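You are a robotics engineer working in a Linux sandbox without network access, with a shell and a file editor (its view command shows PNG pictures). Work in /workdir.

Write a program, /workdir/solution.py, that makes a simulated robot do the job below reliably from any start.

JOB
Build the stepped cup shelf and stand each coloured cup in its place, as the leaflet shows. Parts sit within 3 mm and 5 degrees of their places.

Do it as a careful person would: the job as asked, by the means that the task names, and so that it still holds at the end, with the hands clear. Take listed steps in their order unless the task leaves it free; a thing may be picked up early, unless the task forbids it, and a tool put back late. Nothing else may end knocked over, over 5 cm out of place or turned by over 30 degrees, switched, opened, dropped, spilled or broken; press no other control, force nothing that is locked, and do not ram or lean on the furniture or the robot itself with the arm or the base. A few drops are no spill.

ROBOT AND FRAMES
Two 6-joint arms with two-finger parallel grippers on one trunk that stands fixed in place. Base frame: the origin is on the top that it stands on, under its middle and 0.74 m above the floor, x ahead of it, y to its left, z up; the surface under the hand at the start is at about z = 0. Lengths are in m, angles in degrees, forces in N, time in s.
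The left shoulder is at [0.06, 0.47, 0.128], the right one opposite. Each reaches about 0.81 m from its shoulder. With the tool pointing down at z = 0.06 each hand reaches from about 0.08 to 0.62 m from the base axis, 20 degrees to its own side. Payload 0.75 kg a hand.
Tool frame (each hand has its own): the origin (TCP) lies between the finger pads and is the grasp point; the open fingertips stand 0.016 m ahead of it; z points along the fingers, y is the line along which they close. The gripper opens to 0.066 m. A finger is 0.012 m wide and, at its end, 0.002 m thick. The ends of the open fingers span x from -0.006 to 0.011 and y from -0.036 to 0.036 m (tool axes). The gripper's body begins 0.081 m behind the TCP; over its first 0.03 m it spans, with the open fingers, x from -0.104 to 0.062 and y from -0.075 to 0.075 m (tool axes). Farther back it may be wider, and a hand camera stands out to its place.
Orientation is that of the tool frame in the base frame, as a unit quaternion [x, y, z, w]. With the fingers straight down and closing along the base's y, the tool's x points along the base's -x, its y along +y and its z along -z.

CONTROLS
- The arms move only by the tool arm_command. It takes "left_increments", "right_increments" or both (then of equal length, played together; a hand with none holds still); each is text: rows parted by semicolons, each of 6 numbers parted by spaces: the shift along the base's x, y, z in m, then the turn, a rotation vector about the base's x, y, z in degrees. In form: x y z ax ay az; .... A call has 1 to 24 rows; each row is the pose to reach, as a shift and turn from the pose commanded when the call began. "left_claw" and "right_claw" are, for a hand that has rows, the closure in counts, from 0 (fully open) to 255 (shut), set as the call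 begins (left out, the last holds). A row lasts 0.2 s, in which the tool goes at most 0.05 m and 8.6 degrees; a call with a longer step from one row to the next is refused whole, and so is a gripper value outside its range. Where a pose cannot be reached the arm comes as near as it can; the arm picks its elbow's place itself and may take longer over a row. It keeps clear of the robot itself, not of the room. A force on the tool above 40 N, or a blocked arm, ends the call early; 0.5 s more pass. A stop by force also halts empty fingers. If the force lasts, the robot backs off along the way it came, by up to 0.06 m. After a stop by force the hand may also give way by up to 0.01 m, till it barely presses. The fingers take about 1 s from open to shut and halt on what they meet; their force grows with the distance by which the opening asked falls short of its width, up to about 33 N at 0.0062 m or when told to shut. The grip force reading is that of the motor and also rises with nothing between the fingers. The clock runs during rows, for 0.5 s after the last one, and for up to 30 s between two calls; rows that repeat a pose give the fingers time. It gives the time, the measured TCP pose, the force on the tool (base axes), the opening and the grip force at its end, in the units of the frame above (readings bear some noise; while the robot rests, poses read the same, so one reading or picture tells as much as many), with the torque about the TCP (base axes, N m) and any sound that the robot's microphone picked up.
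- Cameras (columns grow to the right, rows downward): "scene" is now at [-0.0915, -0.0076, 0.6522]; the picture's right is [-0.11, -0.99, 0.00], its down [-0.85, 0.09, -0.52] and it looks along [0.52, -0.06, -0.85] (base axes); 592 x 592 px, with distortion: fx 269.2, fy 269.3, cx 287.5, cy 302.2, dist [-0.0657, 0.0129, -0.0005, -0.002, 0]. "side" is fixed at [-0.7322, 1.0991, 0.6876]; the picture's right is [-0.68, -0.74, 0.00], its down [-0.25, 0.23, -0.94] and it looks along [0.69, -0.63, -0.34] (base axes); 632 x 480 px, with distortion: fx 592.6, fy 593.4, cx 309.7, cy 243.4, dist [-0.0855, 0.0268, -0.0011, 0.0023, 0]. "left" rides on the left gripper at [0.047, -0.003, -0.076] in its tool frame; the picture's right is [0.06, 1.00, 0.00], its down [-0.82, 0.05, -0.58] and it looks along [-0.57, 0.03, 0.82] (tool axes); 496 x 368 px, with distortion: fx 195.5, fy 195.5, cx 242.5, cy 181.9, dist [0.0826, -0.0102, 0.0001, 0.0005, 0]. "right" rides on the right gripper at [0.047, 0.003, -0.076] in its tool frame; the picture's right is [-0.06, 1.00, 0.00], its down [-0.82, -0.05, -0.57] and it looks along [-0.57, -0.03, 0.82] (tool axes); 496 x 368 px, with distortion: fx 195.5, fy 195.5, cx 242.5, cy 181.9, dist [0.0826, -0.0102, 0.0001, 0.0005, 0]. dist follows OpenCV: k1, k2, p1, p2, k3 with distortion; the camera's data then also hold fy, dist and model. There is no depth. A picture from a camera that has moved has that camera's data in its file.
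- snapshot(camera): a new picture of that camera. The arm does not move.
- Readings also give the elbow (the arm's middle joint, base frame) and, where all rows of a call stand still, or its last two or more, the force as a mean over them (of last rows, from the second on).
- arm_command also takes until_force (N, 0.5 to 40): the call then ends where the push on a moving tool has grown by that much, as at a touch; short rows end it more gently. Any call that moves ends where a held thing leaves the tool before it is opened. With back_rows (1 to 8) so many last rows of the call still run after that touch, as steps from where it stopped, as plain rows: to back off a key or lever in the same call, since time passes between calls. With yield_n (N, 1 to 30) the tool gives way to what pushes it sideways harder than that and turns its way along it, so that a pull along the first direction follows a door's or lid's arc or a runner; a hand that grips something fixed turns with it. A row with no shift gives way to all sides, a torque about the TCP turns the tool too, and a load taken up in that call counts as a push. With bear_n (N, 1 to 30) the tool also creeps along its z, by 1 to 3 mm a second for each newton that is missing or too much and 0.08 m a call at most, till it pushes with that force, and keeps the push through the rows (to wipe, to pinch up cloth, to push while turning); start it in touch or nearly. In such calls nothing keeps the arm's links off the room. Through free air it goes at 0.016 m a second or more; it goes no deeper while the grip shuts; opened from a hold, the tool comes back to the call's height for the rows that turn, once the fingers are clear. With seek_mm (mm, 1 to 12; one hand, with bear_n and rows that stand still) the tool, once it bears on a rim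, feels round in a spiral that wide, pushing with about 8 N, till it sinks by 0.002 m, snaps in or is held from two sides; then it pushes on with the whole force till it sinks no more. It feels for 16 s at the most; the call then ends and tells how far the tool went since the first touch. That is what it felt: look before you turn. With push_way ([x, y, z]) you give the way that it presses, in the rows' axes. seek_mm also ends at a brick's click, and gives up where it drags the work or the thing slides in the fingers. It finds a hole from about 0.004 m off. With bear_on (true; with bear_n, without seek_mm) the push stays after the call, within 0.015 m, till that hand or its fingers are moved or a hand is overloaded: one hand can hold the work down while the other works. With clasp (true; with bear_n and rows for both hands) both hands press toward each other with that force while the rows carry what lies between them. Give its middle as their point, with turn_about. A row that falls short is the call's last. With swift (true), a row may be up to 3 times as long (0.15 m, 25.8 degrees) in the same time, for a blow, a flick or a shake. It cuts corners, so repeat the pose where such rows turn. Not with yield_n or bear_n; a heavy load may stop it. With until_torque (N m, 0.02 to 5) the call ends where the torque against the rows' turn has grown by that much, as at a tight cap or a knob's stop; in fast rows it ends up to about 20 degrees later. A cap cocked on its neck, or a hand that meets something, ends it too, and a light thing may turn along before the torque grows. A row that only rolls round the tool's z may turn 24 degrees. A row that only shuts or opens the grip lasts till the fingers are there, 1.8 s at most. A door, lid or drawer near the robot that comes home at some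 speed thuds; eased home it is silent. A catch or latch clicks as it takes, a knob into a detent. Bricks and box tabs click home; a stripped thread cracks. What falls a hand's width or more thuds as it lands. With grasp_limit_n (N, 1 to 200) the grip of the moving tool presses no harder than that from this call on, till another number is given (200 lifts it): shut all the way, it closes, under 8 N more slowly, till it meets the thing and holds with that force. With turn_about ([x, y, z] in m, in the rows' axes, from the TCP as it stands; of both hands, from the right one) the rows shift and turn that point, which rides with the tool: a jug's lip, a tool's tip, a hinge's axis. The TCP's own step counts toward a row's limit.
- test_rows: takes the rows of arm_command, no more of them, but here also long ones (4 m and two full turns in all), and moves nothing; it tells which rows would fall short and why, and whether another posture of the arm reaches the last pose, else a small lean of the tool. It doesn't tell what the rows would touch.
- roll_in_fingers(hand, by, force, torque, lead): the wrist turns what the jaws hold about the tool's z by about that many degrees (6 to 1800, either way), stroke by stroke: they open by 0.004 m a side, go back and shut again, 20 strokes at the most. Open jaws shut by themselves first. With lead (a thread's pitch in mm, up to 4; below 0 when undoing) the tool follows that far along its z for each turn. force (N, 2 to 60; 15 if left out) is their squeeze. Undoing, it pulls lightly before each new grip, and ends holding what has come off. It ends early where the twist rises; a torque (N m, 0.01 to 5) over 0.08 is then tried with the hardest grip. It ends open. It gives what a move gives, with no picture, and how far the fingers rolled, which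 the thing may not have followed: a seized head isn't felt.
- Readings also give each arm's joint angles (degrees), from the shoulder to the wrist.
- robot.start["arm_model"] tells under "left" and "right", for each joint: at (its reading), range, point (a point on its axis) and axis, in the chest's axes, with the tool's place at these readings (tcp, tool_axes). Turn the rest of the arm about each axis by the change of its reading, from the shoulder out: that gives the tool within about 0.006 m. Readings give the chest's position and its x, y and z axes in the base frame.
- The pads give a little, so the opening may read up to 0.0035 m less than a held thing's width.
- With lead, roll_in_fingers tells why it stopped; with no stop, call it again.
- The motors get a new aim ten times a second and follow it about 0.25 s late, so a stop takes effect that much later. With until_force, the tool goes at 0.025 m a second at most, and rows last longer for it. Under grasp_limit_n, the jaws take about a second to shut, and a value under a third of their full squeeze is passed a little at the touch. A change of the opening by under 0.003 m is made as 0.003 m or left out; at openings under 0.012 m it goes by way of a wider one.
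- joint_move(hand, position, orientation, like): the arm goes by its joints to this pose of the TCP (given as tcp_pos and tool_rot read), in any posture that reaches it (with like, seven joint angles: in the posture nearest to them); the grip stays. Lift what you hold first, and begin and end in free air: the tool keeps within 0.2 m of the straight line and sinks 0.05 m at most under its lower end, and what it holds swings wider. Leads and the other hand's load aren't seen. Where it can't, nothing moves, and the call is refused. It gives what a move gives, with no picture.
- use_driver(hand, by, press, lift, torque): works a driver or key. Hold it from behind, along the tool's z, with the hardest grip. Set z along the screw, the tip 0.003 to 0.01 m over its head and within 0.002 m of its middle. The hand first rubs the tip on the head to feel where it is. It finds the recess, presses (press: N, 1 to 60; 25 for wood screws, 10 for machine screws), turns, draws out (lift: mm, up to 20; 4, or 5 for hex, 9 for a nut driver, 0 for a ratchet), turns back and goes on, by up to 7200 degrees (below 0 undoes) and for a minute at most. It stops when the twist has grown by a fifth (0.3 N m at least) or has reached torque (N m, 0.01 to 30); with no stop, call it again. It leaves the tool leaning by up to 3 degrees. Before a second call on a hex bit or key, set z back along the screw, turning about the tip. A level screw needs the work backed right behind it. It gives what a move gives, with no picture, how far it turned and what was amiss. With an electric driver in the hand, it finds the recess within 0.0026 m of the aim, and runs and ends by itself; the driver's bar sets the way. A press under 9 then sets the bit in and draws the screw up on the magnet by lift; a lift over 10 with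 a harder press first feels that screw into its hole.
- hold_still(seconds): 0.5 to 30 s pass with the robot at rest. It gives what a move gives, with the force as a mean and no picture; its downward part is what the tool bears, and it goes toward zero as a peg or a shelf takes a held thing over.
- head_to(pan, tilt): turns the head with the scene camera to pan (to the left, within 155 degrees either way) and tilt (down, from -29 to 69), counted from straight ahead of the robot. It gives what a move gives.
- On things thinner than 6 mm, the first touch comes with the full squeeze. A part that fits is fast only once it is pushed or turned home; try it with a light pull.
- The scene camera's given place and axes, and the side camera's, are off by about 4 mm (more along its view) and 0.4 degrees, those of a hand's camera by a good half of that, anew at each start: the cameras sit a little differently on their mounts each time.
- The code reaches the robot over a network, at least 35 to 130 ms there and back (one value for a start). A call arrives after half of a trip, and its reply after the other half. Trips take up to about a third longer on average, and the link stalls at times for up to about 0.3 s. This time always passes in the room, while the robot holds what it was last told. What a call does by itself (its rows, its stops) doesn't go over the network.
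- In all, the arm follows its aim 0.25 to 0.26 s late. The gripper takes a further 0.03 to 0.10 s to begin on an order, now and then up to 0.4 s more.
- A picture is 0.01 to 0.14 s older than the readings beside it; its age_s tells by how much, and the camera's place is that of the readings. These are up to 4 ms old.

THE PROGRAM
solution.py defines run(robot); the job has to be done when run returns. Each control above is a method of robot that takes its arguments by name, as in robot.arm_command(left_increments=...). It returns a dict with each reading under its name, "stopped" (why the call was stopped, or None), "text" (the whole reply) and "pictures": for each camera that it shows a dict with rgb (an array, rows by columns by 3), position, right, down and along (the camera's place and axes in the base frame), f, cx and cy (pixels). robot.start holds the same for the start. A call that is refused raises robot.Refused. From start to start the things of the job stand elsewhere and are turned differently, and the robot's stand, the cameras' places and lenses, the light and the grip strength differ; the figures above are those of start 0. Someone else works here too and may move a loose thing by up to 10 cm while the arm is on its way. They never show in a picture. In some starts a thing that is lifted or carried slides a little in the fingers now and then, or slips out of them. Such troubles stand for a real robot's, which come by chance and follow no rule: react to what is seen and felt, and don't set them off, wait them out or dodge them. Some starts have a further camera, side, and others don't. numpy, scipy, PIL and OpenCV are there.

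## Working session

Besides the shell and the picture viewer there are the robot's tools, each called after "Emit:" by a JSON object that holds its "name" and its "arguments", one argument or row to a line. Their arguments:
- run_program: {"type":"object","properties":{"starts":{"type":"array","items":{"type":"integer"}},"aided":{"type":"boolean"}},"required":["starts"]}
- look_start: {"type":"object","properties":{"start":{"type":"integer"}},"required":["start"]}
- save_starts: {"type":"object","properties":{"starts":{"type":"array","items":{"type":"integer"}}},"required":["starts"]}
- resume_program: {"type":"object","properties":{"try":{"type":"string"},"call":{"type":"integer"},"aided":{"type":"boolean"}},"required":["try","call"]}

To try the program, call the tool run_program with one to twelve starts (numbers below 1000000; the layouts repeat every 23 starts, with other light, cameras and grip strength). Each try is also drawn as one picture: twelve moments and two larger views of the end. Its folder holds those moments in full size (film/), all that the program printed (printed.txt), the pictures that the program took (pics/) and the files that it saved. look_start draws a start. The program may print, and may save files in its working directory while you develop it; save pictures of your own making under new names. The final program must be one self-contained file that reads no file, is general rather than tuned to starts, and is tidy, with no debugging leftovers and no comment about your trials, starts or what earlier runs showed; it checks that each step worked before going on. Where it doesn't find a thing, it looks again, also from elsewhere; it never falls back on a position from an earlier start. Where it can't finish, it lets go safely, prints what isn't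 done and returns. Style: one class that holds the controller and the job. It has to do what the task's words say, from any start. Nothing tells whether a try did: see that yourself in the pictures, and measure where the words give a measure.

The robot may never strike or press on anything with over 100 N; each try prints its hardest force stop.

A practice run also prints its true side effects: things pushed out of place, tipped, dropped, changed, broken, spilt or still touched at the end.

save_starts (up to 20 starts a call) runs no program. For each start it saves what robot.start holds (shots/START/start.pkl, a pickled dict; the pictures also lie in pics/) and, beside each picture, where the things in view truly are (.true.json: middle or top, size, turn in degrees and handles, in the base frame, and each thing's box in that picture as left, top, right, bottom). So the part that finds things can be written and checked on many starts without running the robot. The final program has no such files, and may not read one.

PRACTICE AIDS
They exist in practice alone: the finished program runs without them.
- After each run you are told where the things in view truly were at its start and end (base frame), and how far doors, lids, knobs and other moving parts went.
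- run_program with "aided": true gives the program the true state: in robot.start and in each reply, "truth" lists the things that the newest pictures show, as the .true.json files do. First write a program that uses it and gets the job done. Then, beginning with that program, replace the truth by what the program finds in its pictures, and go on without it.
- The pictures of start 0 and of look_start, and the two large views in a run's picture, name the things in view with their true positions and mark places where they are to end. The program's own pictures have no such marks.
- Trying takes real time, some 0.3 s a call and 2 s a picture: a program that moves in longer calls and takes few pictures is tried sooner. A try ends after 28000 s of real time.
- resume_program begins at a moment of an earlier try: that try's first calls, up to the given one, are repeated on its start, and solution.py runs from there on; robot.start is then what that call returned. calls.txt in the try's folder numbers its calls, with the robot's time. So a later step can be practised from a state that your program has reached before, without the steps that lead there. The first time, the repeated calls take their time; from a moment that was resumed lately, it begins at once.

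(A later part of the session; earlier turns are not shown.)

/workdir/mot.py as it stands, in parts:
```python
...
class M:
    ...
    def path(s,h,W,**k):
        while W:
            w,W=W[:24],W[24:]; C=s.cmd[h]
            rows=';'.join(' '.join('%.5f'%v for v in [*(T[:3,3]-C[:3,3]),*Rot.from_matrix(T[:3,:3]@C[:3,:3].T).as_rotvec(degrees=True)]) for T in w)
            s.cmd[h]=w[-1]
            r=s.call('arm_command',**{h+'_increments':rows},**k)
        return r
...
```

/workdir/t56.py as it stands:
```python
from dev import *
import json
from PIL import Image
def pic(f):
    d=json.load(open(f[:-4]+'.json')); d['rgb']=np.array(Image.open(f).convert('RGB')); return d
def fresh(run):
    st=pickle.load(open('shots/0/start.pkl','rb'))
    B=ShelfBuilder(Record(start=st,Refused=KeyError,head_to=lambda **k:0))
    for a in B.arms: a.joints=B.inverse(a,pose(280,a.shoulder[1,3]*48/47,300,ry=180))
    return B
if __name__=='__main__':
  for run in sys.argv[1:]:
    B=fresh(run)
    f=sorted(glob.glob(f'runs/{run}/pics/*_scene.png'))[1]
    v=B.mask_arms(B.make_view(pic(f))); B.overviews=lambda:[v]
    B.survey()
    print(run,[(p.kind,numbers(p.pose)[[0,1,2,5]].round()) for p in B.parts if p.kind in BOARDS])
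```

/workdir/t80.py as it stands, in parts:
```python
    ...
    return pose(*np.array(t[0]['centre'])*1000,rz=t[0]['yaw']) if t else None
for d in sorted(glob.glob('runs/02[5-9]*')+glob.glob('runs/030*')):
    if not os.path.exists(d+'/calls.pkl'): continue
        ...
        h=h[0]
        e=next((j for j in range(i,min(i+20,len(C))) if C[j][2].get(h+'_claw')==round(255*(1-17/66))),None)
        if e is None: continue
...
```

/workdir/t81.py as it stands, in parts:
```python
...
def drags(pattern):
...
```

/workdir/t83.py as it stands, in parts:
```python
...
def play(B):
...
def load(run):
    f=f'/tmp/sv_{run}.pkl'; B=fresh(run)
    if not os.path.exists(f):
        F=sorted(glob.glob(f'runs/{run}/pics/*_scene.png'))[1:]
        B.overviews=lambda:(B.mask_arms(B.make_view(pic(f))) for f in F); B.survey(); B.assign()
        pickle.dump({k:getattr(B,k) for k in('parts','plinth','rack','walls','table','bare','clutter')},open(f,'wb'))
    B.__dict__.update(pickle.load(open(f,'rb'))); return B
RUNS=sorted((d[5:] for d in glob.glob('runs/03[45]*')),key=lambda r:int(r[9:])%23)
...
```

Emit:
{"name": "run_program", "arguments": {
  "starts": [207,213,215,220,202,203,209,212],
  "aided": true
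}}

```text
start 207: the program ran to its end; ended at 1235 s after 589 calls; force stops 0; side effects: none; picture: runs/041_start207/film.png
truly, at the start (base frame, m): shelf plinth middle [0.257, -0.046, 0.012], turned 2.0 degrees; shelf upright middle [0.423, 0.333, 0.044], turned -93.0 degrees; shelf upright middle [0.42, 0.283, 0.044], turned -93.0 degrees; shelf upright middle [0.417, 0.234, 0.044], turned -93.0 degrees; glazed cup middle [0.085, 0.06, 0.015], turned -143.0 degrees; glazed cup middle [0.319, 0.189, 0.015], turned -2.0 degrees; long shelf board middle [0.399, -0.362, 0.018], turned -4.0 degrees; shelf upright middle [0.414, 0.184, 0.044], turned -93.0 degrees; shelf upright middle [0.511, 0.328, 0.044], turned -93.0 degrees; shelf upright middle [0.508, 0.278, 0.044], turned -93.0 degrees; glazed cup middle [0.333, 0.375, 0.015], turned -89.0 degrees; glazed cup middle [0.291, 0.102, 0.015], turned -134.0 degrees; medium shelf board middle [0.409, -0.549, 0.013], turned 109.0 degrees; shelf upright middle [0.505, 0.228, 0.044], turned -93.0 degrees; shelf upright middle [0.502, 0.178, 0.044], turned -93.0 degrees; glazed cup middle [0.13, 0.292, 0.015], turned -81.0 degrees
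truly, at the end (base frame, m): shelf plinth middle [0.201, 0.029, 0.012], turned -91.0 degrees; shelf upright middle [0.201, -0.082, 0.12], turned 89.0 degrees; shelf upright middle [0.204, 0.139, 0.12], turned -91.0 degrees; shelf upright middle [0.202, 0.059, 0.052], turned 89.0 degrees; glazed cup middle [0.203, 0.11, 0.039], turned -114.0 degrees; glazed cup middle [0.203, 0.077, 0.243], turned -17.0 degrees; long shelf board middle [0.202, 0.028, 0.086], turned -91.0 degrees; shelf upright middle [0.203, 0.16, 0.052], turned -91.0 degrees; shelf upright middle [0.202, 0.037, 0.188], turned -91.0 degrees; shelf upright middle [0.203, 0.117, 0.188], turned -91.0 degrees; glazed cup middle [0.202, 0.073, 0.107], turned -134.0 degrees; glazed cup middle [0.2, -0.037, 0.107], turned -149.0 degrees; medium shelf board middle [0.202, 0.028, 0.154], turned -91.0 degrees; shelf upright middle [0.202, 0.008, 0.12], turned -91.0 degrees; shelf upright middle [0.2, -0.104, 0.052], turned -90.0 degrees; glazed cup middle [0.202, -0.037, 0.175], turned -9.0 degrees
The shelf is built, with the cups in their places.
worst cup 2.2 wood 1.8 tilt 0 built 17
calls 589 t 1234.7

start 213: the program ran to its end; ended at 1320 s after 633 calls; force stops 0; side effects: none; picture: runs/041_start213/film.png
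truly, at the start (base frame, m): shelf plinth middle [0.226, -0.008, 0.012], turned -13.0 degrees; shelf upright middle [0.346, 0.275, 0.044], turned -88.0 degrees; shelf upright middle [0.349, 0.225, 0.044], turned -88.0 degrees; shelf upright middle [0.351, 0.175, 0.044], turned -88.0 degrees; glazed cup middle [0.361, 0.367, 0.015], turned 111.0 degrees; glazed cup middle [0.145, 0.303, 0.015], turned 177.0 degrees; long shelf board middle [0.287, -0.308, 0.018], turned 1.0 degrees; shelf upright middle [0.353, 0.125, 0.044], turned -88.0 degrees; shelf upright middle [0.434, 0.279, 0.044], turned -88.0 degrees; shelf upright middle [0.436, 0.229, 0.044], turned -88.0 degrees; glazed cup middle [0.238, 0.199, 0.015], turned -158.0 degrees; glazed cup middle [0.651, 0.192, 0.015], turned -166.0 degrees; medium shelf board middle [0.309, -0.475, 0.018], turned 15.0 degrees; shelf upright middle [0.439, 0.179, 0.044], turned -88.0 degrees; shelf upright middle [0.441, 0.129, 0.044], turned -88.0 degrees; glazed cup middle [0.448, 0.367, 0.015], turned 11.0 degrees
truly, at the end (base frame, m): shelf plinth middle [0.149, 0.029, 0.012], turned -89.0 degrees; shelf upright middle [0.149, 0.009, 0.12], turned -90.0 degrees; shelf upright middle [0.15, -0.103, 0.052], turned -90.0 degrees; shelf upright middle [0.149, 0.059, 0.052], turned 90.0 degrees; glazed cup middle [0.149, 0.11, 0.039], turned 53.0 degrees; glazed cup middle [0.15, 0.076, 0.243], turned 164.0 degrees; long shelf board middle [0.149, 0.029, 0.086], turned -90.0 degrees; shelf upright middle [0.148, 0.161, 0.052], turned 90.0 degrees; shelf upright middle [0.149, 0.037, 0.188], turned 91.0 degrees; shelf upright middle [0.148, 0.117, 0.188], turned -90.0 degrees; glazed cup middle [0.149, 0.074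, 0.107], turned 160.0 degrees; glazed cup middle [0.15, -0.036, 0.107], turned -140.0 degrees; medium shelf board middle [0.149, 0.029, 0.154], turned -89.0 degrees; shelf upright middle [0.15, -0.081, 0.12], turned -90.0 degrees; shelf upright middle [0.148, 0.139, 0.12], turned -90.0 degrees; glazed cup middle [0.149, -0.037, 0.175], turned -122.0 degrees
[27] slide yellow part has moved
[525] build 14 a finger came down on something beside red part
The shelf is built, with the cups in their places.
worst cup 1.8 wood 0.3 tilt 0 built 17
calls 633 t 1320.0

start 215: the program ran to its end; ended at 1233 s after 625 calls; force stops 0; side effects: none; picture: runs/041_start215/film.png
truly, at the start (base frame, m): shelf plinth middle [0.278, -0.006, 0.012], turned -178.0 degrees; shelf upright middle [0.37, 0.345, 0.044], turned -106.0 degrees; shelf upright middle [0.356, 0.296, 0.044], turned -106.0 degrees; shelf upright middle [0.343, 0.248, 0.044], turned -106.0 degrees; glazed cup middle [0.624, 0.261, 0.015], turned -62.0 degrees; glazed cup middle [0.047, 0.313, 0.015], turned -27.0 degrees; long shelf board middle [0.297, -0.13, 0.006], turned 0.0 degrees; shelf upright middle [0.329, 0.2, 0.044], turned -106.0 degrees; shelf upright middle [0.455, 0.32, 0.044], turned -106.0 degrees; shelf upright middle [0.441, 0.272, 0.044], turned -106.0 degrees; glazed cup middle [0.179, 0.109, 0.015], turned 3.0 degrees; glazed cup middle [0.374, 0.421, 0.015], turned -14.0 degrees; medium shelf board middle [0.325, -0.52, 0.013], turned -50.0 degrees; shelf upright middle [0.427, 0.224, 0.044], turned -106.0 degrees; shelf upright middle [0.413, 0.176, 0.044], turned -106.0 degrees; glazed cup middle [0.29, 0.1, 0.015], turned 85.0 degrees
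truly, at the end (base frame, m): shelf plinth middle [0.151, 0.046, 0.012], turned 93.0 degrees; shelf upright middle [0.155, -0.042, 0.188], turned 93.0 degrees; shelf upright middle [0.156, -0.064, 0.12], turned 93.0 degrees; shelf upright middle [0.153, 0.016, 0.052], turned 93.0 degrees; glazed cup middle [0.155, -0.036, 0.039], turned -134.0 degrees; glazed cup middle [0.154, -0.002, 0.243], turned 81.0 degrees; long shelf board middle [0.151, 0.046, 0.086], turned 93.0 degrees; shelf upright middle [0.157, -0.086, 0.052], turned 93.0 degrees; shelf upright middle [0.152, 0.038, 0.188], turned 93.0 degrees; shelf upright middle [0.146, 0.156, 0.12], turned 93.0 degrees; glazed cup middle [0.153, 0.0, 0.107], turned 8.0 degrees; glazed cup middle [0.148, 0.111, 0.107], turned -27.0 degrees; medium shelf board middle [0.151, 0.046, 0.154], turned 93.0 degrees; shelf upright middle [0.15, 0.066, 0.12], turned -87.0 degrees; shelf upright middle [0.145, 0.178, 0.052], turned -87.0 degrees; glazed cup middle [0.147, 0.111, 0.175], turned 73.0 degrees
The shelf is built, with the cups in their places.
worst cup 1.2 wood 0.6 tilt 0 built 17
calls 625 t 1232.7

start 220: the program ran to its end; ended at 1399 s after 690 calls; force stops 0; side effects: none; picture: runs/041_start220/film.png
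truly, at the start (base frame, m): shelf plinth middle [0.236, -0.097, 0.012], turned -2.0 degrees; shelf upright middle [0.336, 0.411, 0.044], turned -111.0 degrees; shelf upright middle [0.318, 0.364, 0.044], turned -111.0 degrees; shelf upright middle [0.3, 0.318, 0.044], turned -111.0 degrees; glazed cup middle [0.512, 0.298, 0.015], turned -130.0 degrees; glazed cup middle [0.038, 0.086, 0.015], turned 178.0 degrees; long shelf board middle [0.338, -0.31, 0.018], turned 1.0 degrees; shelf upright middle [0.282, 0.271, 0.044], turned -111.0 degrees; shelf upright middle [0.418, 0.379, 0.044], turned -111.0 degrees; shelf upright middle [0.4, 0.333, 0.044], turned -111.0 degrees; glazed cup middle [0.301, 0.142, 0.015], turned 8.0 degrees; glazed cup middle [0.193, 0.039, 0.015], turned 174.0 degrees; medium shelf board middle [0.452, -0.488, 0.006], turned -102.0 degrees; shelf upright middle [0.382, 0.286, 0.044], turned -111.0 degrees; shelf upright middle [0.364, 0.239, 0.044], turned -111.0 degrees; glazed cup middle [0.043, 0.252, 0.015], turned 179.0 degrees
truly, at the end (base frame, m): shelf plinth middle [0.207, 0.025, 0.012], turned -89.0 degrees; shelf upright middle [0.206, 0.113, 0.188], turned 91.0 degrees; shelf upright middle [0.207, 0.004, 0.12], turned 91.0 degrees; shelf upright middle [0.209, -0.107, 0.052], turned -89.0 degrees; glazed cup middle [0.206, 0.106, 0.039], turned -98.0 degrees; glazed cup middle [0.207, -0.026, 0.039], turned 179.0 degrees; long shelf board middle [0.207, 0.024, 0.086], turned -89.0 degrees; shelf upright middle [0.205, 0.157, 0.052], turned 91.0 degrees; shelf upright middle [0.207, 0.033, 0.188], turned -89.0 degrees; shelf upright middle [0.209, -0.085, 0.12], turned -89.0 degrees; glazed cup middle [0.207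, 0.069, 0.107], turned -21.0 degrees; glazed cup middle [0.208, -0.042, 0.107], turned -128.0 degrees; medium shelf board middle [0.207, 0.025, 0.154], turned -89.0 degrees; shelf upright middle [0.205, 0.134, 0.12], turned 91.0 degrees; shelf upright middle [0.206, 0.055, 0.052], turned 91.0 degrees; glazed cup middle [0.209, -0.04, 0.175], turned -60.0 degrees
[480] build 11 medium part has moved
The shelf is built, with the cups in their places.
worst cup 2.0 wood 1.1 tilt 0 built 17
calls 690 t 1398.7

start 202: the program ran to its end; ended at 1245 s after 601 calls; force stops 0; side effects: none; picture: runs/041_start202/film.png
truly, at the start (base frame, m): shelf plinth middle [0.245, -0.153, 0.012], turned 3.0 degrees; shelf upright middle [0.401, 0.324, 0.044], turned -89.0 degrees; shelf upright middle [0.402, 0.274, 0.044], turned -89.0 degrees; shelf upright middle [0.403, 0.224, 0.044], turned -89.0 degrees; glazed cup middle [0.27, 0.442, 0.015], turned 124.0 degrees; glazed cup middle [0.188, 0.09, 0.015], turned 133.0 degrees; long shelf board middle [0.365, -0.408, 0.018], turned 2.0 degrees; shelf upright middle [0.403, 0.174, 0.044], turned -89.0 degrees; shelf upright middle [0.489, 0.326, 0.044], turned -89.0 degrees; shelf upright middle [0.49, 0.276, 0.044], turned -89.0 degrees; glazed cup middle [0.281, 0.069, 0.015], turned -30.0 degrees; glazed cup middle [0.345, -0.036, 0.015], turned -116.0 degrees; medium shelf board middle [0.315, -0.518, 0.017], turned -5.0 degrees; shelf upright middle [0.491, 0.226, 0.044], turned -89.0 degrees; shelf upright middle [0.491, 0.176, 0.044], turned -89.0 degrees; glazed cup middle [0.446, 0.448, 0.015], turned -45.0 degrees
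truly, at the end (base frame, m): shelf plinth middle [0.181, 0.028, 0.012], turned -91.0 degrees; shelf upright middle [0.181, -0.083, 0.12], turned 89.0 degrees; shelf upright middle [0.181, -0.104, 0.052], turned 89.0 degrees; shelf upright middle [0.182, 0.058, 0.052], turned -91.0 degrees; glazed cup middle [0.182, 0.109, 0.039], turned 65.0 degrees; glazed cup middle [0.181, -0.023, 0.039], turned 86.0 degrees; long shelf board middle [0.182, 0.027, 0.086], turned -90.0 degrees; shelf upright middle [0.183, 0.16, 0.052], turned -91.0 degrees; shelf upright middle [0.183, 0.035, 0.188], turned -90.0 degrees; shelf upright middle [0.183, 0.115, 0.188], turned -90.0 degrees; glazed cup middle [0.182, 0.073, 0.107], turned -76.0 degrees; glazed cup middle [0.181, -0.039, 0.107], turned -132.0 degrees; medium shelf board middle [0.182, 0.027, 0.154], turned -91.0 degrees; shelf upright middle [0.182, 0.007, 0.12], turned -91.0 degrees; shelf upright middle [0.183, 0.137, 0.12], turned -90.0 degrees; glazed cup middle [0.182, -0.037, 0.175], turned -18.0 degrees
The shelf is built, with the cups in their places.
worst cup 2.1 wood 2.2 tilt 0 built 17
calls 601 t 1244.6

start 203: the program ran to its end; ended at 1175 s after 760 calls; force stops 0; side effects: none; picture: runs/041_start203/film.png
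truly, at the start (base frame, m): shelf plinth middle [0.33, -0.02, 0.012], turned 180.0 degrees; shelf upright middle [0.366, 0.435, 0.044], turned -91.0 degrees; shelf upright middle [0.365, 0.385, 0.044], turned -91.0 degrees; shelf upright middle [0.364, 0.335, 0.044], turned -91.0 degrees; glazed cup middle [0.624, 0.342, 0.015], turned -134.0 degrees; glazed cup middle [0.329, 0.544, 0.015], turned 66.0 degrees; long shelf board middle [0.251, -0.25, 0.018], turned 5.0 degrees; shelf upright middle [0.363, 0.285, 0.044], turned -91.0 degrees; shelf upright middle [0.454, 0.433, 0.044], turned -91.0 degrees; shelf upright middle [0.453, 0.383, 0.044], turned -91.0 degrees; glazed cup middle [0.421, 0.106, 0.015], turned 48.0 degrees; glazed cup middle [0.253, 0.093, 0.015], turned -39.0 degrees; medium shelf board middle [0.51, -0.409, 0.006], turned 180.0 degrees; shelf upright middle [0.452, 0.333, 0.044], turned -91.0 degrees; shelf upright middle [0.451, 0.283, 0.044], turned -91.0 degrees; glazed cup middle [0.216, 0.353, 0.015], turned 180.0 degrees
truly, at the end (base frame, m): shelf plinth middle [0.206, 0.053, 0.012], turned 90.0 degrees; shelf upright middle [0.206, -0.036, 0.188], turned 89.0 degrees; shelf upright middle [0.206, -0.058, 0.12], turned 89.0 degrees; shelf upright middle [0.206, 0.022, 0.052], turned 90.0 degrees; glazed cup middle [0.205, -0.028, 0.039], turned 166.0 degrees; glazed cup middle [0.208, 0.004, 0.243], turned 35.0 degrees; long shelf board middle [0.206, 0.052, 0.086], turned 90.0 degrees; shelf upright middle [0.205, -0.08, 0.052], turned 90.0 degrees; shelf upright middle [0.207, 0.044, 0.188], turned 90.0 degrees; shelf upright middle [0.208, 0.162, 0.12], turned 90.0 degrees; glazed cup middle [0.206, 0.007, 0.107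], turned 19.0 degrees; glazed cup middle [0.207, 0.117, 0.107], turned -70.0 degrees; medium shelf board middle [0.207, 0.052, 0.154], turned 90.0 degrees; shelf upright middle [0.207, 0.072, 0.12], turned 90.0 degrees; shelf upright middle [0.207, 0.184, 0.052], turned 90.0 degrees; glazed cup middle [0.208, 0.116, 0.175], turned 148.0 degrees
The shelf is built, with the cups in their places.
worst cup 2.6 wood 1.6 tilt 0 built 17
calls 760 t 1175.0

start 209: the program ran to its end; ended at 1337 s after 633 calls; force stops 0; side effects: none; picture: runs/041_start209/film.png
truly, at the start (base frame, m): shelf plinth middle [0.34, -0.05, 0.012], turned -90.0 degrees; shelf upright middle [0.419, 0.323, 0.044], turned -90.0 degrees; shelf upright middle [0.419, 0.273, 0.044], turned -90.0 degrees; shelf upright middle [0.42, 0.223, 0.044], turned -90.0 degrees; glazed cup middle [0.214, 0.182, 0.015], turned 175.0 degrees; glazed cup middle [-0.006, 0.097, 0.015], turned -128.0 degrees; long shelf board middle [0.381, -0.35, 0.018], turned -5.0 degrees; shelf upright middle [0.42, 0.173, 0.044], turned -90.0 degrees; shelf upright middle [0.507, 0.323, 0.044], turned -90.0 degrees; shelf upright middle [0.507, 0.273, 0.044], turned -90.0 degrees; glazed cup middle [0.162, 0.079, 0.015], turned 103.0 degrees; glazed cup middle [0.288, 0.193, 0.015], turned -131.0 degrees; medium shelf board middle [0.283, -0.567, 0.006], turned 19.0 degrees; shelf upright middle [0.508, 0.223, 0.044], turned -90.0 degrees; shelf upright middle [0.508, 0.173, 0.044], turned -90.0 degrees; glazed cup middle [0.45, 0.032, 0.015], turned 71.0 degrees
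truly, at the end (base frame, m): shelf plinth middle [0.201, 0.028, 0.012], turned -91.0 degrees; shelf upright middle [0.198, -0.082, 0.12], turned 89.0 degrees; shelf upright middle [0.199, -0.104, 0.052], turned -91.0 degrees; shelf upright middle [0.201, 0.058, 0.052], turned -91.0 degrees; glazed cup middle [0.203, 0.109, 0.039], turned 162.0 degrees; glazed cup middle [0.2, -0.023, 0.039], turned -71.0 degrees; long shelf board middle [0.201, 0.028, 0.086], turned -91.0 degrees; shelf upright middle [0.204, 0.16, 0.052], turned -91.0 degrees; shelf upright middle [0.201, 0.035, 0.188], turned -91.0 degrees; shelf upright middle [0.202, 0.115, 0.188], turned -91.0 degrees; glazed cup middle [0.202, 0.073, 0.107], turned 135.0 degrees; glazed cup middle [0.2, -0.037, 0.107], turned -72.0 degrees; medium shelf board middle [0.201, 0.027, 0.154], turned -91.0 degrees; shelf upright middle [0.2, 0.007, 0.12], turned -91.0 degrees; shelf upright middle [0.203, 0.137, 0.12], turned -91.0 degrees; glazed cup middle [0.199, -0.038, 0.175], turned 70.0 degrees
The shelf is built, with the cups in their places.
worst cup 1.3 wood 1.2 tilt 0 built 17
calls 633 t 1336.8

start 212: the program ran to its end; ended at 1326 s after 867 calls; force stops 0; side effects: none; picture: runs/041_start212/film.png
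truly, at the start (base frame, m): shelf plinth middle [0.244, -0.084, 0.012], turned 39.0 degrees; shelf upright middle [0.405, 0.324, 0.044], turned -83.0 degrees; shelf upright middle [0.411, 0.274, 0.044], turned -83.0 degrees; shelf upright middle [0.417, 0.224, 0.044], turned -83.0 degrees; glazed cup middle [0.212, 0.106, 0.015], turned -17.0 degrees; glazed cup middle [0.066, 0.316, 0.015], turned 154.0 degrees; long shelf board middle [0.32, -0.375, 0.018], turned -3.0 degrees; shelf upright middle [0.422, 0.175, 0.044], turned -83.0 degrees; shelf upright middle [0.493, 0.334, 0.044], turned -83.0 degrees; shelf upright middle [0.498, 0.284, 0.044], turned -83.0 degrees; glazed cup middle [0.305, 0.125, 0.015], turned -36.0 degrees; glazed cup middle [0.183, 0.38, 0.015], turned 29.0 degrees; medium shelf board middle [0.456, -0.475, 0.013], turned 5.0 degrees; shelf upright middle [0.504, 0.234, 0.044], turned -83.0 degrees; shelf upright middle [0.51, 0.185, 0.044], turned -83.0 degrees; glazed cup middle [0.34, 0.46, 0.015], turned 56.0 degrees
truly, at the end (base frame, m): shelf plinth middle [0.178, 0.048, 0.012], turned 89.0 degrees; shelf upright middle [0.177, -0.062, 0.12], turned 89.0 degrees; shelf upright middle [0.18, 0.18, 0.052], turned 89.0 degrees; shelf upright middle [0.177, 0.018, 0.052], turned 89.0 degrees; glazed cup middle [0.176, -0.034, 0.039], turned -96.0 degrees; glazed cup middle [0.179, -0.001, 0.243], turned -177.0 degrees; long shelf board middle [0.178, 0.048, 0.086], turned 89.0 degrees; shelf upright middle [0.176, -0.084, 0.052], turned 89.0 degrees; shelf upright middle [0.178, 0.04, 0.188], turned -91.0 degrees; shelf upright middle [0.177, -0.04, 0.188], turned -91.0 degrees; glazed cup middle [0.177, 0.002, 0.107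], turned -20.0 degrees; glazed cup middle [0.179, 0.112, 0.107], turned -2.0 degrees; medium shelf board middle [0.178, 0.047, 0.154], turned 89.0 degrees; shelf upright middle [0.18, 0.158, 0.12], turned -91.0 degrees; shelf upright middle [0.178, 0.068, 0.12], turned -91.0 degrees; glazed cup middle [0.18, 0.112, 0.175], turned 9.0 degrees
[559] build 10 yellow part has moved
[702] build 11 left arm has stopped short: stopped in row 13 (left hand): held thing 
The shelf is built, with the cups in their places.
worst cup 2.0 wood 1.0 tilt 0 built 17
calls 867 t 1325.4
```

```bash
cd /workdir && export OMP_NUM_THREADS=1 OPENBLAS_NUM_THREADS=1 && cat > t86.py <<'E'
from t81 import *
pat=sys.argv[1]
for d in drags([f'runs/{pat}*']): print(d.name,d.hand,'shift %.0f turn %.0f twist %.1f dw %.1f'%(norm(d.path[-1,:2]),d.path[-1,2],d.twist,d.dw))
E
python3 t86.py 041; sed -e "s#glob.glob('runs/02\[5-9\]\*')+glob.glob('runs/030\*')#glob.glob(f'runs/{sys.argv[1]}*')#" -e "s#e=next((j for j in range(i,min(i+20,len(C))) if C\[j\]\[2\].get(h+'_claw')==round(255\*(1-17/66))),None)#e=next((j for j in range(i+1,min(i+20,len(C))) if C[j][2].get(h+'_claw',255)<255),None)#" t80.py > t87.py; python3 t87.py 041; cat lg.sh; cat src/z_dbg.py | head -120
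```

```text
041_start202 right shift 284 turn -67 twist 1.4 dw 0.4
041_start202 right shift 123 turn -27 twist -0.7 dw 0.0
041_start203 left shift 215 turn -58 twist 0.5 dw 0.0
041_start203 right shift 159 turn -34 twist 0.8 dw 0.0
041_start207 left shift 233 turn -51 twist -0.0 dw 0.0
041_start207 right shift 195 turn -41 twist -1.4 dw 0.0
041_start209 left shift 160 turn 11 twist 0.9 dw 0.0
041_start209 right shift 64 turn -13 twist 0.4 dw 0.0
041_start212 left shift 255 turn 50 twist -0.3 dw 0.0
041_start213 right shift 222 turn -62 twist 0.3 dw 0.0
041_start213 left shift 67 turn -15 twist 0.9 dw 0.0
041_start215 right shift 280 turn -93 twist 3.7 dw 0.0
041_start220 right shift 227 turn -51 twist 0.2 dw 0.0
041_start220 right shift 146 turn -36 twist 0.0 dw 0.0
041_start202 49 {'near cup gap 26'}
#!/bin/bash
# lg.sh run from to [pattern to drop]
d=runs/$1; [ -d $d ] || d=$(ls -d runs/$1* | head -1)
awk -v a=$2 -v b=$3 '{n=substr($1,2)+0; if(n>=a&&n<=b)print}' $d/log.txt | grep -v " n0 $" | grep -Ev "${4:-zzzz}" | sed -E 's/^\[([0-9]+) [0-9]+\]/\1/; s/ +/ /g; s/\[ /[/g; s/ \]/]/g; s/-0\.( |\])/0\1/g; s/\.( |\])/\1/g' | cut -c1-150


# ---------------------------------------------------------------- DEBUG
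import sys, pickle, time, base64, zlib, traceback
np.set_printoptions(precision=1, suppress=True, linewidth=220)
LOG = open("log.txt", "w")


class Spy:
    def __init__(s, robot, count):
        s.r, s.start, s.Refused, s.n, s.last, s.truth, s.pics, s.calls = robot, robot.start, robot.Refused, count, robot.start, robot.start.get("truth"), 0, []

    def __getattr__(s, name):
        def call(**k):
            try:
                r = getattr(s.r, name)(**k)
            except s.r.Refused as e:
                s.n += 1
                log("REFUSED", name, e)
                raise
            s.n += 1
            s.calls.append((s.n, name, k, {a: b for a, b in r.items() if a not in ("pictures", "text")}))
            if "left_tcp_pos" in r: s.last = r
            if name == "snapshot": s.truth = r.get("truth"); s.picture = r["pictures"][k["camera"]]
            if r.get("stopped") or "sound" in r: log("STOP", name, r.get("stopped"), r.get("sound"))
            elif name in ("arm_command", "test_rows"):
                for line in r["text"].split("\n"):
                    if any(w in line for w in ("short", "commanded", "reach", "sound", "thud")) and (name == "arm_command" or "body" in line): log("TEXT", name, line[:200])
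            return r
        return call


def log(*a):
    print(f"[{SPY.n} {SPY.last.get('t', 0):.0f}]", *a, file=LOG, flush=True)


class Debug(ShelfBuilder):
    fits = []

    def fit(self, view, parts, *a):
        r = super().fit(view, parts, *a)
        if not hasattr(view, "fits"): view.fits = []
        view.fits.append(r)
        if view is getattr(self, "lastview", None) and r.count and sys._getframe(2).f_code.co_name not in ("slots", "locate", "tried") and sys._getframe(3).f_code.co_name != "locate" and sys._getframe(4).f_code.co_name != "locate" and len(view.fits) < 12:
            log("   fit", parts[0].kind, len(parts), "m%.2f n%.0f" % (r.match, r.count), "" if r.edge is None else numbers(inv(parts[0].pose) @ r.places[0]))
        return r

    def flush(self):
        view = getattr(self, "lastview", None)
        if view is not None:
            im = cv2.resize((255 * (view.image / 255.) ** 0.7).astype(np.uint8), None, fx=2, fy=2, interpolation=cv2.INTER_CUBIC)
            for f in getattr(view, "fits", []):
                if f.edge is not None:
                    for p, g in zip(f.edge.pixels, f.edge.votes / f.edge.weight):
                        cv2.circle(im, tuple(((p + 0.5) * 8 - 2).round().astype(int)), 4, (0, 255, 0) if g > 0.25 else (0, 120, 255), -1, cv2.LINE_AA, 2)
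            cv2.putText(im, str(view.number), (5, 25), 0, 0.9, (255, 0, 255), 2)
            cv2.imwrite(f"o{view.number:04d}.jpg", im[:, :, ::-1], [cv2.IMWRITE_JPEG_QUALITY, 88])
        self.lastview = None

    def state(self):
        return {k: v for k, v in self.__dict__.items() if k not in ("robot", "shapes", "lastview", "mishaps", "trouble")}

    def make_view(self, picture):
        self.flush()
        view = super().make_view(picture)
        view.number = SPY.n
        if hasattr(self, "covariance"):
            self.lastview = view
            small = {k: v for k, v in self.state().items() if k not in ("table", "bare", "clutter")}
            pickle.dump((picture, small, SPY.truth), open(f"p{SPY.n:04d}.pkl", "wb"))
        return view

    def look(self, arm, *a, **k):
        view = super().look(arm, *a, **k)
        log("  look", arm.name, "shelf", getattr(view, "shelf_seen", None), "off", arm.offsets, "w%.1f" % arm.width)
        T = [t for t in SPY.truth or [] if "plinth" in t["name"]]
        if T:
            P = pose(*np.multiply(T[0]["centre"], 1000), rz=T[0]["yaw"])
            if P[:2, 0] @ self.plinth.pose[:2, 0] < 0: P = P @ pose(rz=180)
            log("   plinth true-est", numbers(inv(self.plinth.pose) @ P)[[0, 1, 2, 5]])
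        if arm.held and SPY.truth:
            t = min(SPY.truth, key=lambda t: norm(np.multiply(t["centre"], 1000) - arm.held.pose[:3, 3]))
            log("   held true-est", inv(self.plinth.pose)[:3, :3] @ (np.multiply(t["centre"], 1000) - arm.held.pose[:3, 3]), "yaw %.0f/%.1f tilt %s/%.1f" % (t["yaw"], heading(arm.held.pose), t["tilt"], np.degrees(np.arccos(min(1, abs(arm.held.pose[2, 2]))))))
        return view

    def travel(self, arm, target, *a):
        super().travel(arm, target, *a)
        log("  travel", arm.name, target[:3, 3])

    def settle(self, arm, target, *a):
        n = SPY.n
        try:
            super().settle(arm, target, *a)
        finally:
            log("  settle", SPY.n - n, np.array(self.miss(arm, target)))

    def follow(self, arm, stops, *a):
        super().follow(arm, stops, *a)
        if a: log("  follow", len(stops), "miss", np.array(self.miss(arm, stops[-1])), "F", np.array(SPY.last[arm.name + "_contact_force"]))

    def claw(self, arm, *a):
        super().claw(arm, *a)
        log("  claw", a, "w%.1f" % arm.width, "f", SPY.last[arm.name + "_grasp_force"])

    def pick(self, plan):
        log("PICK", plan.part.kind, plan.arm.name, "lean", plan.lean, "cost %.2f" % plan.cost, plan.part.pose[:3, 3])
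        return super().pick(plan)

    def put(self, arm, *a):
        log("PUT", arm.held.kind, "" if arm.spot is None else arm.spot[:3, 3])
        return super().put(arm, *a)

    def take_back(self, arm):
        log("TAKE BACK", arm.held.kind)
        return super().take_back(arm)

    def let_go(self, arm):
        part = arm.held
        super().let_go(arm)
        r = self.lastview.fits[-1] if getattr(self.lastview, "fits", None) else None
```

```bash
cd /workdir && ./lg.sh 041_start213 508 550 | head -70; echo; grep -E "LET|let go|RESULT|cup|final" runs/041_start203/log.txt | grep -v fit | head -30; sed -n 120,185p src/z_dbg.py
```

```text
508 fit red 1 m0.24 n93 [-0.5 0.3 1.3 -0.2 -0.3 0]
508 fit red 1 m0.25 n93 [-0.2 0.3 1.2 -0.4 -0.5 0]
508 fit red 1 m0.26 n93 [0.1 0.4 8.9 -0.4 -0.7 0]
508 fit red 1 m0.24 n86 [4.7 0.2 13.8 -0.2 0.5 0]
508 fit red 1 m0.13 n79 [5.6 0.2 3.5 0 -0.4 0]
508 fit plinth 15 m0.41 n461 [-0.1 0.1 0.1 0 0 0]
508 look left shelf True off [1 0 -0.5 -0.3 -0.2 -0.1 0.8 0.1 -1.1 0 0.1 0] w37.2
508 plinth true-est [0.1 -9.5 0 -0.2]
508 held true-est [-0.3 -10.5 0.6] yaw -123/-43.6 tilt 0/0.7
510 fit red 1 m0.29 n92 [0.1 0 -0.1 0 -0.2 0]
510 fit red 1 m0.29 n92 [0.4 0 -0.3 0 -0.5 0]
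510 fit red 1 m0.31 n92 [0.4 0 7.6 -0.1 -0.5 0]
510 fit red 1 m0.30 n93 [0.8 -0.1 15.3 -0.1 -0.7 0]
510 fit red 1 m0.13 n78 [5.5 0.1 2 -0.1 0.1 0]
510 fit plinth 15 m0.44 n502 [-0.2 0.3 -0.4 -0.1 0 -0.2]
510 look left shelf True off [1 0 -0.5 -0.3 -0.2 -0.1 0.9 -0.1 -1.1 0 0.1 0] w37.2
510 plinth true-est [0.2 -9.5 0 -0.2]
510 held true-est [0.3 -10.3 0.4] yaw -123/-43.7 tilt 1/0.2
514 settle 4 [0.5 0.9]
515 claw (66,) w66.0 f 0.0
516 follow 1 miss [0.4 2.5] F [-2.5 10.2 -5.3]
517 fit plinth 15 m0.40 n479 [0.4 -0.4 0.2 -0.1 -0.1 0]
517 look left shelf True off [1 0 -0.5 -0.3 -0.2 -0.1 0.9 -0.1 -1.1 0 0.1 0] w66.0
517 plinth true-est [0.2 -9.5 0 -0.2]
517 fit red 1 m0.50 n72 [-1.1 0.4 -1.7 -0.1 0 0]
517 SITS red False [-1.1 -1 0.6 0.2 0.1]
517 ===== build_in 14 cpu 136
517 PICK red right lean 0 cost 0.34 [158.8 -34.5 175.9]
519 travel left [280 480 300]
521 travel right [160.3 -32.2 235.9]
522 fit plinth 15 m0.58 n438 [2.8 -2.6 -0.7 -0.6 0.1 0.2]
522 look right shelf True off [0.2 0.2 0.1 -0.6 -2.9 0.5 -0.3 -0.1 0.4 0 -0.3 0.1] w66.0
522 plinth true-est [-0.8 -9.3 0 -0.2]
522 fit red 1 m0.61 n73 [-1.2 -0.7 -1.5 0 0.1 0]
522 inspect red [2.1 0.1]
523 settle 1 [0.5 1.7]
524 fit plinth 15 m0.60 n483 [-0.5 -1.9 0.1 -0.5 0.2 0.2]
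524 look right shelf True off [0.2 0.2 0.1 -0.7 -2.9 0.6 -0.4 -0.1 0.4 0.1 -0.3 0.1] w66.0
524 plinth true-est [-0.8 -9.2 0 -0.2]
524 fit red 1 m0.60 n79 [0.3 0 -0.1 -0.1 0 0]
524 inspect red [0.3 0.1]
525 follow 1 miss [0.5 4.6] F [0.7 7.1 2]
525 TROUBLE a finger came down on something beside the red part
525 RECOVER
526 claw (66,) w66.0 f 0.0
527 follow 1 miss [3 2.7] F [-1.5 -7.5 -2.6]
528 claw (66,) w66.0 f 0.2
528 ===== build_in 14 cpu 138
528 PICK red right lean 10 cost 0.58 [159 -35.7 174.3]
529 travel right [159.8 -34.7 234.7]
530 fit plinth 15 m0.50 n410 [0.2 0.3 0 -0.1 0 -0.1]
530 look right shelf True off [0.2 0.2 0.1 -0.7 -2.9 0.6 -0.1 0 0.1 0.1 -0.3 0.1] w66.0
530 plinth true-est [-0.8 -9.3 0 -0.2]
530 fit red 1 m0.62 n75 [0.1 -0.2 0 0 0 0]
530 inspect red [0.2 0.1]
533 settle 3 [0.8 1.8]
534 fit plinth 15 m0.50 n459 [-0.3 -0.2 0.2 -0.1 0 0]
534 look right shelf True off [0.2 0.2 0.1 -0.7 -2.9 0.6 -0.1 -0.1 0.1 0.1 -0.3 0.1] w66.0
534 plinth true-est [-0.8 -9.3 0 -0.2]
534 fit red 1 m0.76 n80 [-0.1 0.3 0.6 0 -0.1 0]
534 inspect red [0.7 0.1]
535 follow 1 miss [0.6 1.8] F [0.2 1.6 2.1]
536 claw (0, 14) w39.1 f 11.5
537 follow 1 miss [1.6 2.2] F [-0.6 -4.1 -3.9]
537 PUT red 
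538 travel right [159.9 -36.3 231]
540 fit red 1 m0.57 n96 [-0.2 -0.1 -0.2 0 -0.2 0]
540 fit plinth 15 m0.49 n379 [-0.2 0.1 -0.4 -0.1 0 0.1]
540 look right shelf True off [0.2 0.2 0.1 -0.7 -2.9 0.6 0 0 0 0.1 -0.3 0.1] w38.9
540 plinth true-est [-0.8 -9.3 0 -0.2]

[760 1175] CHECK upr[-1.  -0.6  0. ]t0 upr[-1.  -0.8  0. ]t0 upr[-1.  -0.2  0. ]t0 cup[-0.   0.4 -0.3]t0 cup[-1.  -2.3 -0.3]t0 she[-1. -0.  0.]t0 upr[-1.   0.1  0. ]t0 upr[-1.  -1.1  0. ]t0 upr[-1.  -1.2  0. ]t0 cup[-1.  -0.3 -0.3]t0 cup[-1.  -0.6 -0.3]t0 she[-1. -1.  0.]t0 upr[-1.  -0.9  0. ]t0 upr[-1.  -0.1  0. ]t0 cup[-2.  -1.6 -0.3]t0
        r = self.lastview.fits[-1] if getattr(self.lastview, "fits", None) else None
        if arm.spot is None: log("SITS", part.kind, part.state == "built", None if not r or not r.count else np.r_[(inv(self.plinth.pose @ self.seat(part.step)) @ r.places[0])[:3, 3], np.degrees(r.places[0][:2, 2])])

    def inspect(self, arm, part):
        r = super().inspect(arm, part)
        log("  inspect", part.kind, np.array(r))
        return r

    def locate(self, view, group, *a):
        r = list(super().locate(view, group, *a))
        log("  locate", group[0].kind, *("%.2f %s" % (m.merit, m.places[0][:3, 3]) for m in r))
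        return r

    def recover(self):
        log("RECOVER")
        try:
            super().recover()
        except RuntimeError as e:
            log("TROUBLE in recover", e)
            print(f"[{SPY.n}] recover", str(e)[:70])
            raise

    def persist(self, attempt, *arguments, **k):
        def logged(*a):
            self.flush()
            if attempt.__name__ == "build_in" and any(part.step == a[0] for part in self.those("built")): return True
            log("=====", attempt.__name__, *[getattr(x, "name", x) for x in a], "cpu %.0f" % time.process_time())
            pickle.dump((self.state(), attempt.__name__, a), open(f"s{SPY.n:04d}.pkl", "wb"))
            try:
                return attempt(*a)
            except Exception as e:
                log("TROUBLE", e)
                if not isinstance(e, RuntimeError): log(traceback.format_exc()); print("BUG", repr(e))
                print(f"[{SPY.n}]", attempt.__name__[:5], *[getattr(x, "name", x) for x in a], str(e).replace("the ", "").replace("arm did not get there: stopped in", "")[:70])
                raise
        return super().persist(logged, *arguments, **k)


def check(T, b):
    P = [t for t in T if "plinth" in t["name"]]
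    if not P: return
    P = pose(*np.multiply(P[0]["centre"], 1000), rz=P[0]["yaw"])
    if P[:2, 0] @ b.plinth.pose[:2, 0] < 0: P = P @ pose(rz=180)
    seats = np.array([b.seat(i)[:3, 3] for i in range(len(STEPS))])
    def errs(P): return [(t, min((moved(inv(P), np.multiply(t["centre"], 1000)) - s for s in seats), key=norm)) for t in T if "plinth" not in t["name"]]
    P = min((P @ pose(rz=a) for a in np.arange(-.5, .51, .1)), key=lambda P: sum(min(norm(e), 3) ** 2 for t, e in errs(P) if "cup" not in t["name"]))
    log("CHECK", *(f"{t['name'].split()[1][:3]}{e}t{t['tilt']}" for t, e in errs(P)))
    print("worst cup %.1f wood %.1f" % tuple(max([0] + [norm(e) for t, e in errs(P) if ("cup" in t["name"]) == c]) for c in (True, False)), "tilt", max(t["tilt"] for t in T), "built", len(b.those("built")) - 1)


def run(robot):
    global SPY
    SPY = Spy(robot, 0)
    b = Debug(SPY)
    try:
        b.work()
    except Exception:
        log(traceback.format_exc()); print("FAILED", traceback.format_exc()[-150:])
    if SPY.truth is not None:
        SPY.snapshot(camera="scene")
        check(SPY.truth, b)
    b.flush()
    log("FINAL", b.plinth.pose[:3, 3], heading(b.plinth.pose))
    log("END cpu %.0f" % time.process_time())
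    print("calls", SPY.n, "t", SPY.last.get("t"))
    pickle.dump(SPY.calls, open("calls.pkl", "wb"))
```

```bash
cd /workdir && grep -E "SITS (white|red|yellow|green|blue|short|medium|long)|PICK (white|red|short)" runs/041_start203/log.txt | cut -c1-120; for d in runs/041*; do echo $d; grep CHECK $d/log.txt | grep -oE "cup\[[^]]*\]" | tr -s ' ' | tr '\n' ' '; echo; grep -E "SITS (white|red|yellow|green|blue)" $d/log.txt | awk '{printf "%s:%s ",$4,substr($5,1,1)}'; echo; done
```

```text
[391 436] PICK white left lean 0 cost 0.59 [215.6 419.7  15.4]
[417 485] SITS white True [ 0.3 -0.8 -0.1 -0.1 -0.2]
[441 531] SITS blue True [ 0.7  0.1 -0.2  0.1 -0.2]
[481 627] SITS long True [ 0.2 -0.3 -1.1 -0.2 -0.2]
[568 794] SITS green True [-0.6 -0.8 -0.7  0.  -0.2]
[588 832] SITS yellow True [-0.4  0.1  0.8  0.   0. ]
[624 902] SITS medium True [-0.1 -0.3 -0.2 -0.1  0.1]
[674 992] PICK red left lean 0 cost 0.36 [214.9 351.4  14.8]
[698 1036] SITS red True [-0.4 -0.3 -0.3  0.1  0. ]
[704 1056] PICK short right lean -30 cost 0.28 [ 241.8 -164.8   18.2]
[728 1108] SITS short True [ 0.4 -0.4  0.1 -0.   0.6]
[728 1108] PICK white left lean 20 cost 0.48 [332.7 539.4  15.2]
[757 1165] SITS white True [ 0.5 -0.9  0.8 -0.3 -0.1]
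runs/041_start202
cup[-0. 0.2 -0.3] cup[-0. 0.5 -0.3] cup[-0. 0.5 -0.3] cup[ 2. 0.7 -0.3] cup[-0. 1.7 -0.3] 
white:T blue:T green:F green:T yellow:T red:F red:T white:T 
runs/041_start203
cup[-0. 0.4 -0.3] cup[-1. -2.3 -0.3] cup[-1. -0.3 -0.3] cup[-1. -0.6 -0.3] cup[-2. -1.6 -0.3] 
white:T blue:T green:T yellow:T red:T white:T 
runs/041_start207
cup[-0. 0.9 -0.3] cup[-0. 1.3 -0.3] cup[ 1. 0.4 -0.3] cup[ 1. -0.1 -0.3] cup[ 1. 1.9 -0.3] 
white:T blue:T green:T yellow:T red:F red:T white:T 
runs/041_start209
cup[-0. 0.4 -0.3] cup[ 0. -0. -0.3] cup[-0. 0.1 -0.3] cup[ 0. 0.2 -0.3] cup[ 1. -0.7 -0.3] 
white:T blue:T green:T yellow:T red:T white:T 
runs/041_start212
cup[-1. 0.9 -0.3] cup[-1. -1.7 -0.3] cup[-1. 0.4 -0.3] cup[-1. -0.1 -0.3] cup[-1. -1.1 -0.3] 
white:T blue:T green:F green:T yellow:F yellow:T red:T white:T 
runs/041_start213
cup[ 0. 0.7 -0.3] cup[ 1. 1.4 -0.3] cup[ 0. 0.4 -0.3] cup[ 0. 0.4 -0.3] cup[ 1. -0.6 -0.3] 
white:F white:T blue:T green:T yellow:T red:F red:T white:F white:T 
runs/041_start215
cup[-1.1 -0.3 -0.3] cup[-0.1 -0.8 -0.3] cup[-1. 0.1 -0.3] cup[ 0.1 0. -0.3] cup[ 0.1 1. -0.3] 
white:T blue:T green:T yellow:T red:T white:T 
runs/041_start220
cup[-0. 0.3 -0.3] cup[-0. -0.8 -0.3] cup[ 1. 0.7 -0.3] cup[ 2. -0.1 -0.3] cup[ 0. 1. -0.3] 
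white:T blue:T green:T yellow:T red:F red:T white:T 
```

```bash
cd /workdir && export OMP_NUM_THREADS=1 OPENBLAS_NUM_THREADS=1 && cat > t88.py <<'E'
from t83 import *
for run in RUNS[int(sys.argv[1])::2]:
    B=load(run); N=dict(stroke=0,fail=0); ps,pa=B.plan_stroke,B.put_aside
    def s(w): N['stroke']+=1; return ps(w)
    def a(*k):
        t=time.time(); r=pa(*k); N['fail']+=not r
        if not r: N['t']=round(time.time()-t,1); N['kind']=k[0].kind
        return r
    B.plan_stroke,B.put_aside=s,a
    print(int(run[9:])%23,play(B),N,flush=True)
E
(python3 t88.py 0 > /tmp/o0.txt 2>&1 &) ; timeout 570 python3 t88.py 1 > /tmp/o1.txt 2>&1; sleep 15; cat /tmp/o0.txt /tmp/o1.txt
```

```text
0 g w L>13(tw1) R>13(tw0) => 199 30 -90 {'stroke': 14, 'fail': 0}
2 S b y L>13(tw0) => 225 32 -80 {'stroke': 4, 'fail': 0}
4 b r w L>13(tw0) R>13(tw0) => 199 30 -90 {'stroke': 5, 'fail': 0}
6 y w R>13(tw0) L>13(tw0) => 161 30 -90 {'stroke': 4, 'fail': 0}
8 L y w R>13(tw0) => 155 50 92 {'stroke': 6, 'fail': 2, 't': 0.0, 'kind': 'long'}
10 g y w L>13(tw0) => 200 30 -90 {'stroke': 7, 'fail': 0}
12 y L>13(tw0) => 160 50 90 {'stroke': 4, 'fail': 0}
13 g R>11(tw1) R>13(tw1) => 173 30 -87 {'stroke': 200, 'fail': 0}
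15 r g y R>13(tw0) L>13(tw0) => 199 50 90 {'stroke': 5, 'fail': 0}
17 b R>13(tw0) L>13(tw0) => 199 30 -90 {'stroke': 3, 'fail': 0}
19 g L>13(tw1) R>13(tw0) => 199 50 90 {'stroke': 3, 'fail': 0}
21 S w R>13(tw0) L>13(tw0) => 199 30 -90 {'stroke': 4, 'fail': 0}
1 L w L>13(tw0) R>13(tw0) => 199 30 -90 {'stroke': 4, 'fail': 0}
3 S b L>13(tw0) R>13(tw0) => 199 30 -90 {'stroke': 4, 'fail': 0}
5 b L>13(tw1) => 180 50 90 {'stroke': 4, 'fail': 0}
7 L r w w L>13(tw0) R>13(tw0) => 159 30 -90 {'stroke': 6, 'fail': 0}
9 L>13(tw0) => 200 30 -90 {'stroke': 1, 'fail': 0}
11 g y L>13(tw0) => 180 50 90 {'stroke': 4, 'fail': 0}
13 g L>13(tw1) R>13(tw0) => 179 30 -90 {'stroke': 31, 'fail': 0}
14 S R>13(tw0) L>13(tw0) => 199 30 -90 {'stroke': 3, 'fail': 0}
16 R>13(tw0) => 200 50 90 {'stroke': 1, 'fail': 0}
18 g y w R>11(tw1) R>13(tw0) => 180 30 -90 {'stroke': 387, 'fail': 0}
20 L b y R>13(tw0) L>13(tw0) => 180 30 -90 {'stroke': 5, 'fail': 0}
22 L r g y L>13(tw0) => 205 30 -88 {'stroke': 5, 'fail': 0}
```

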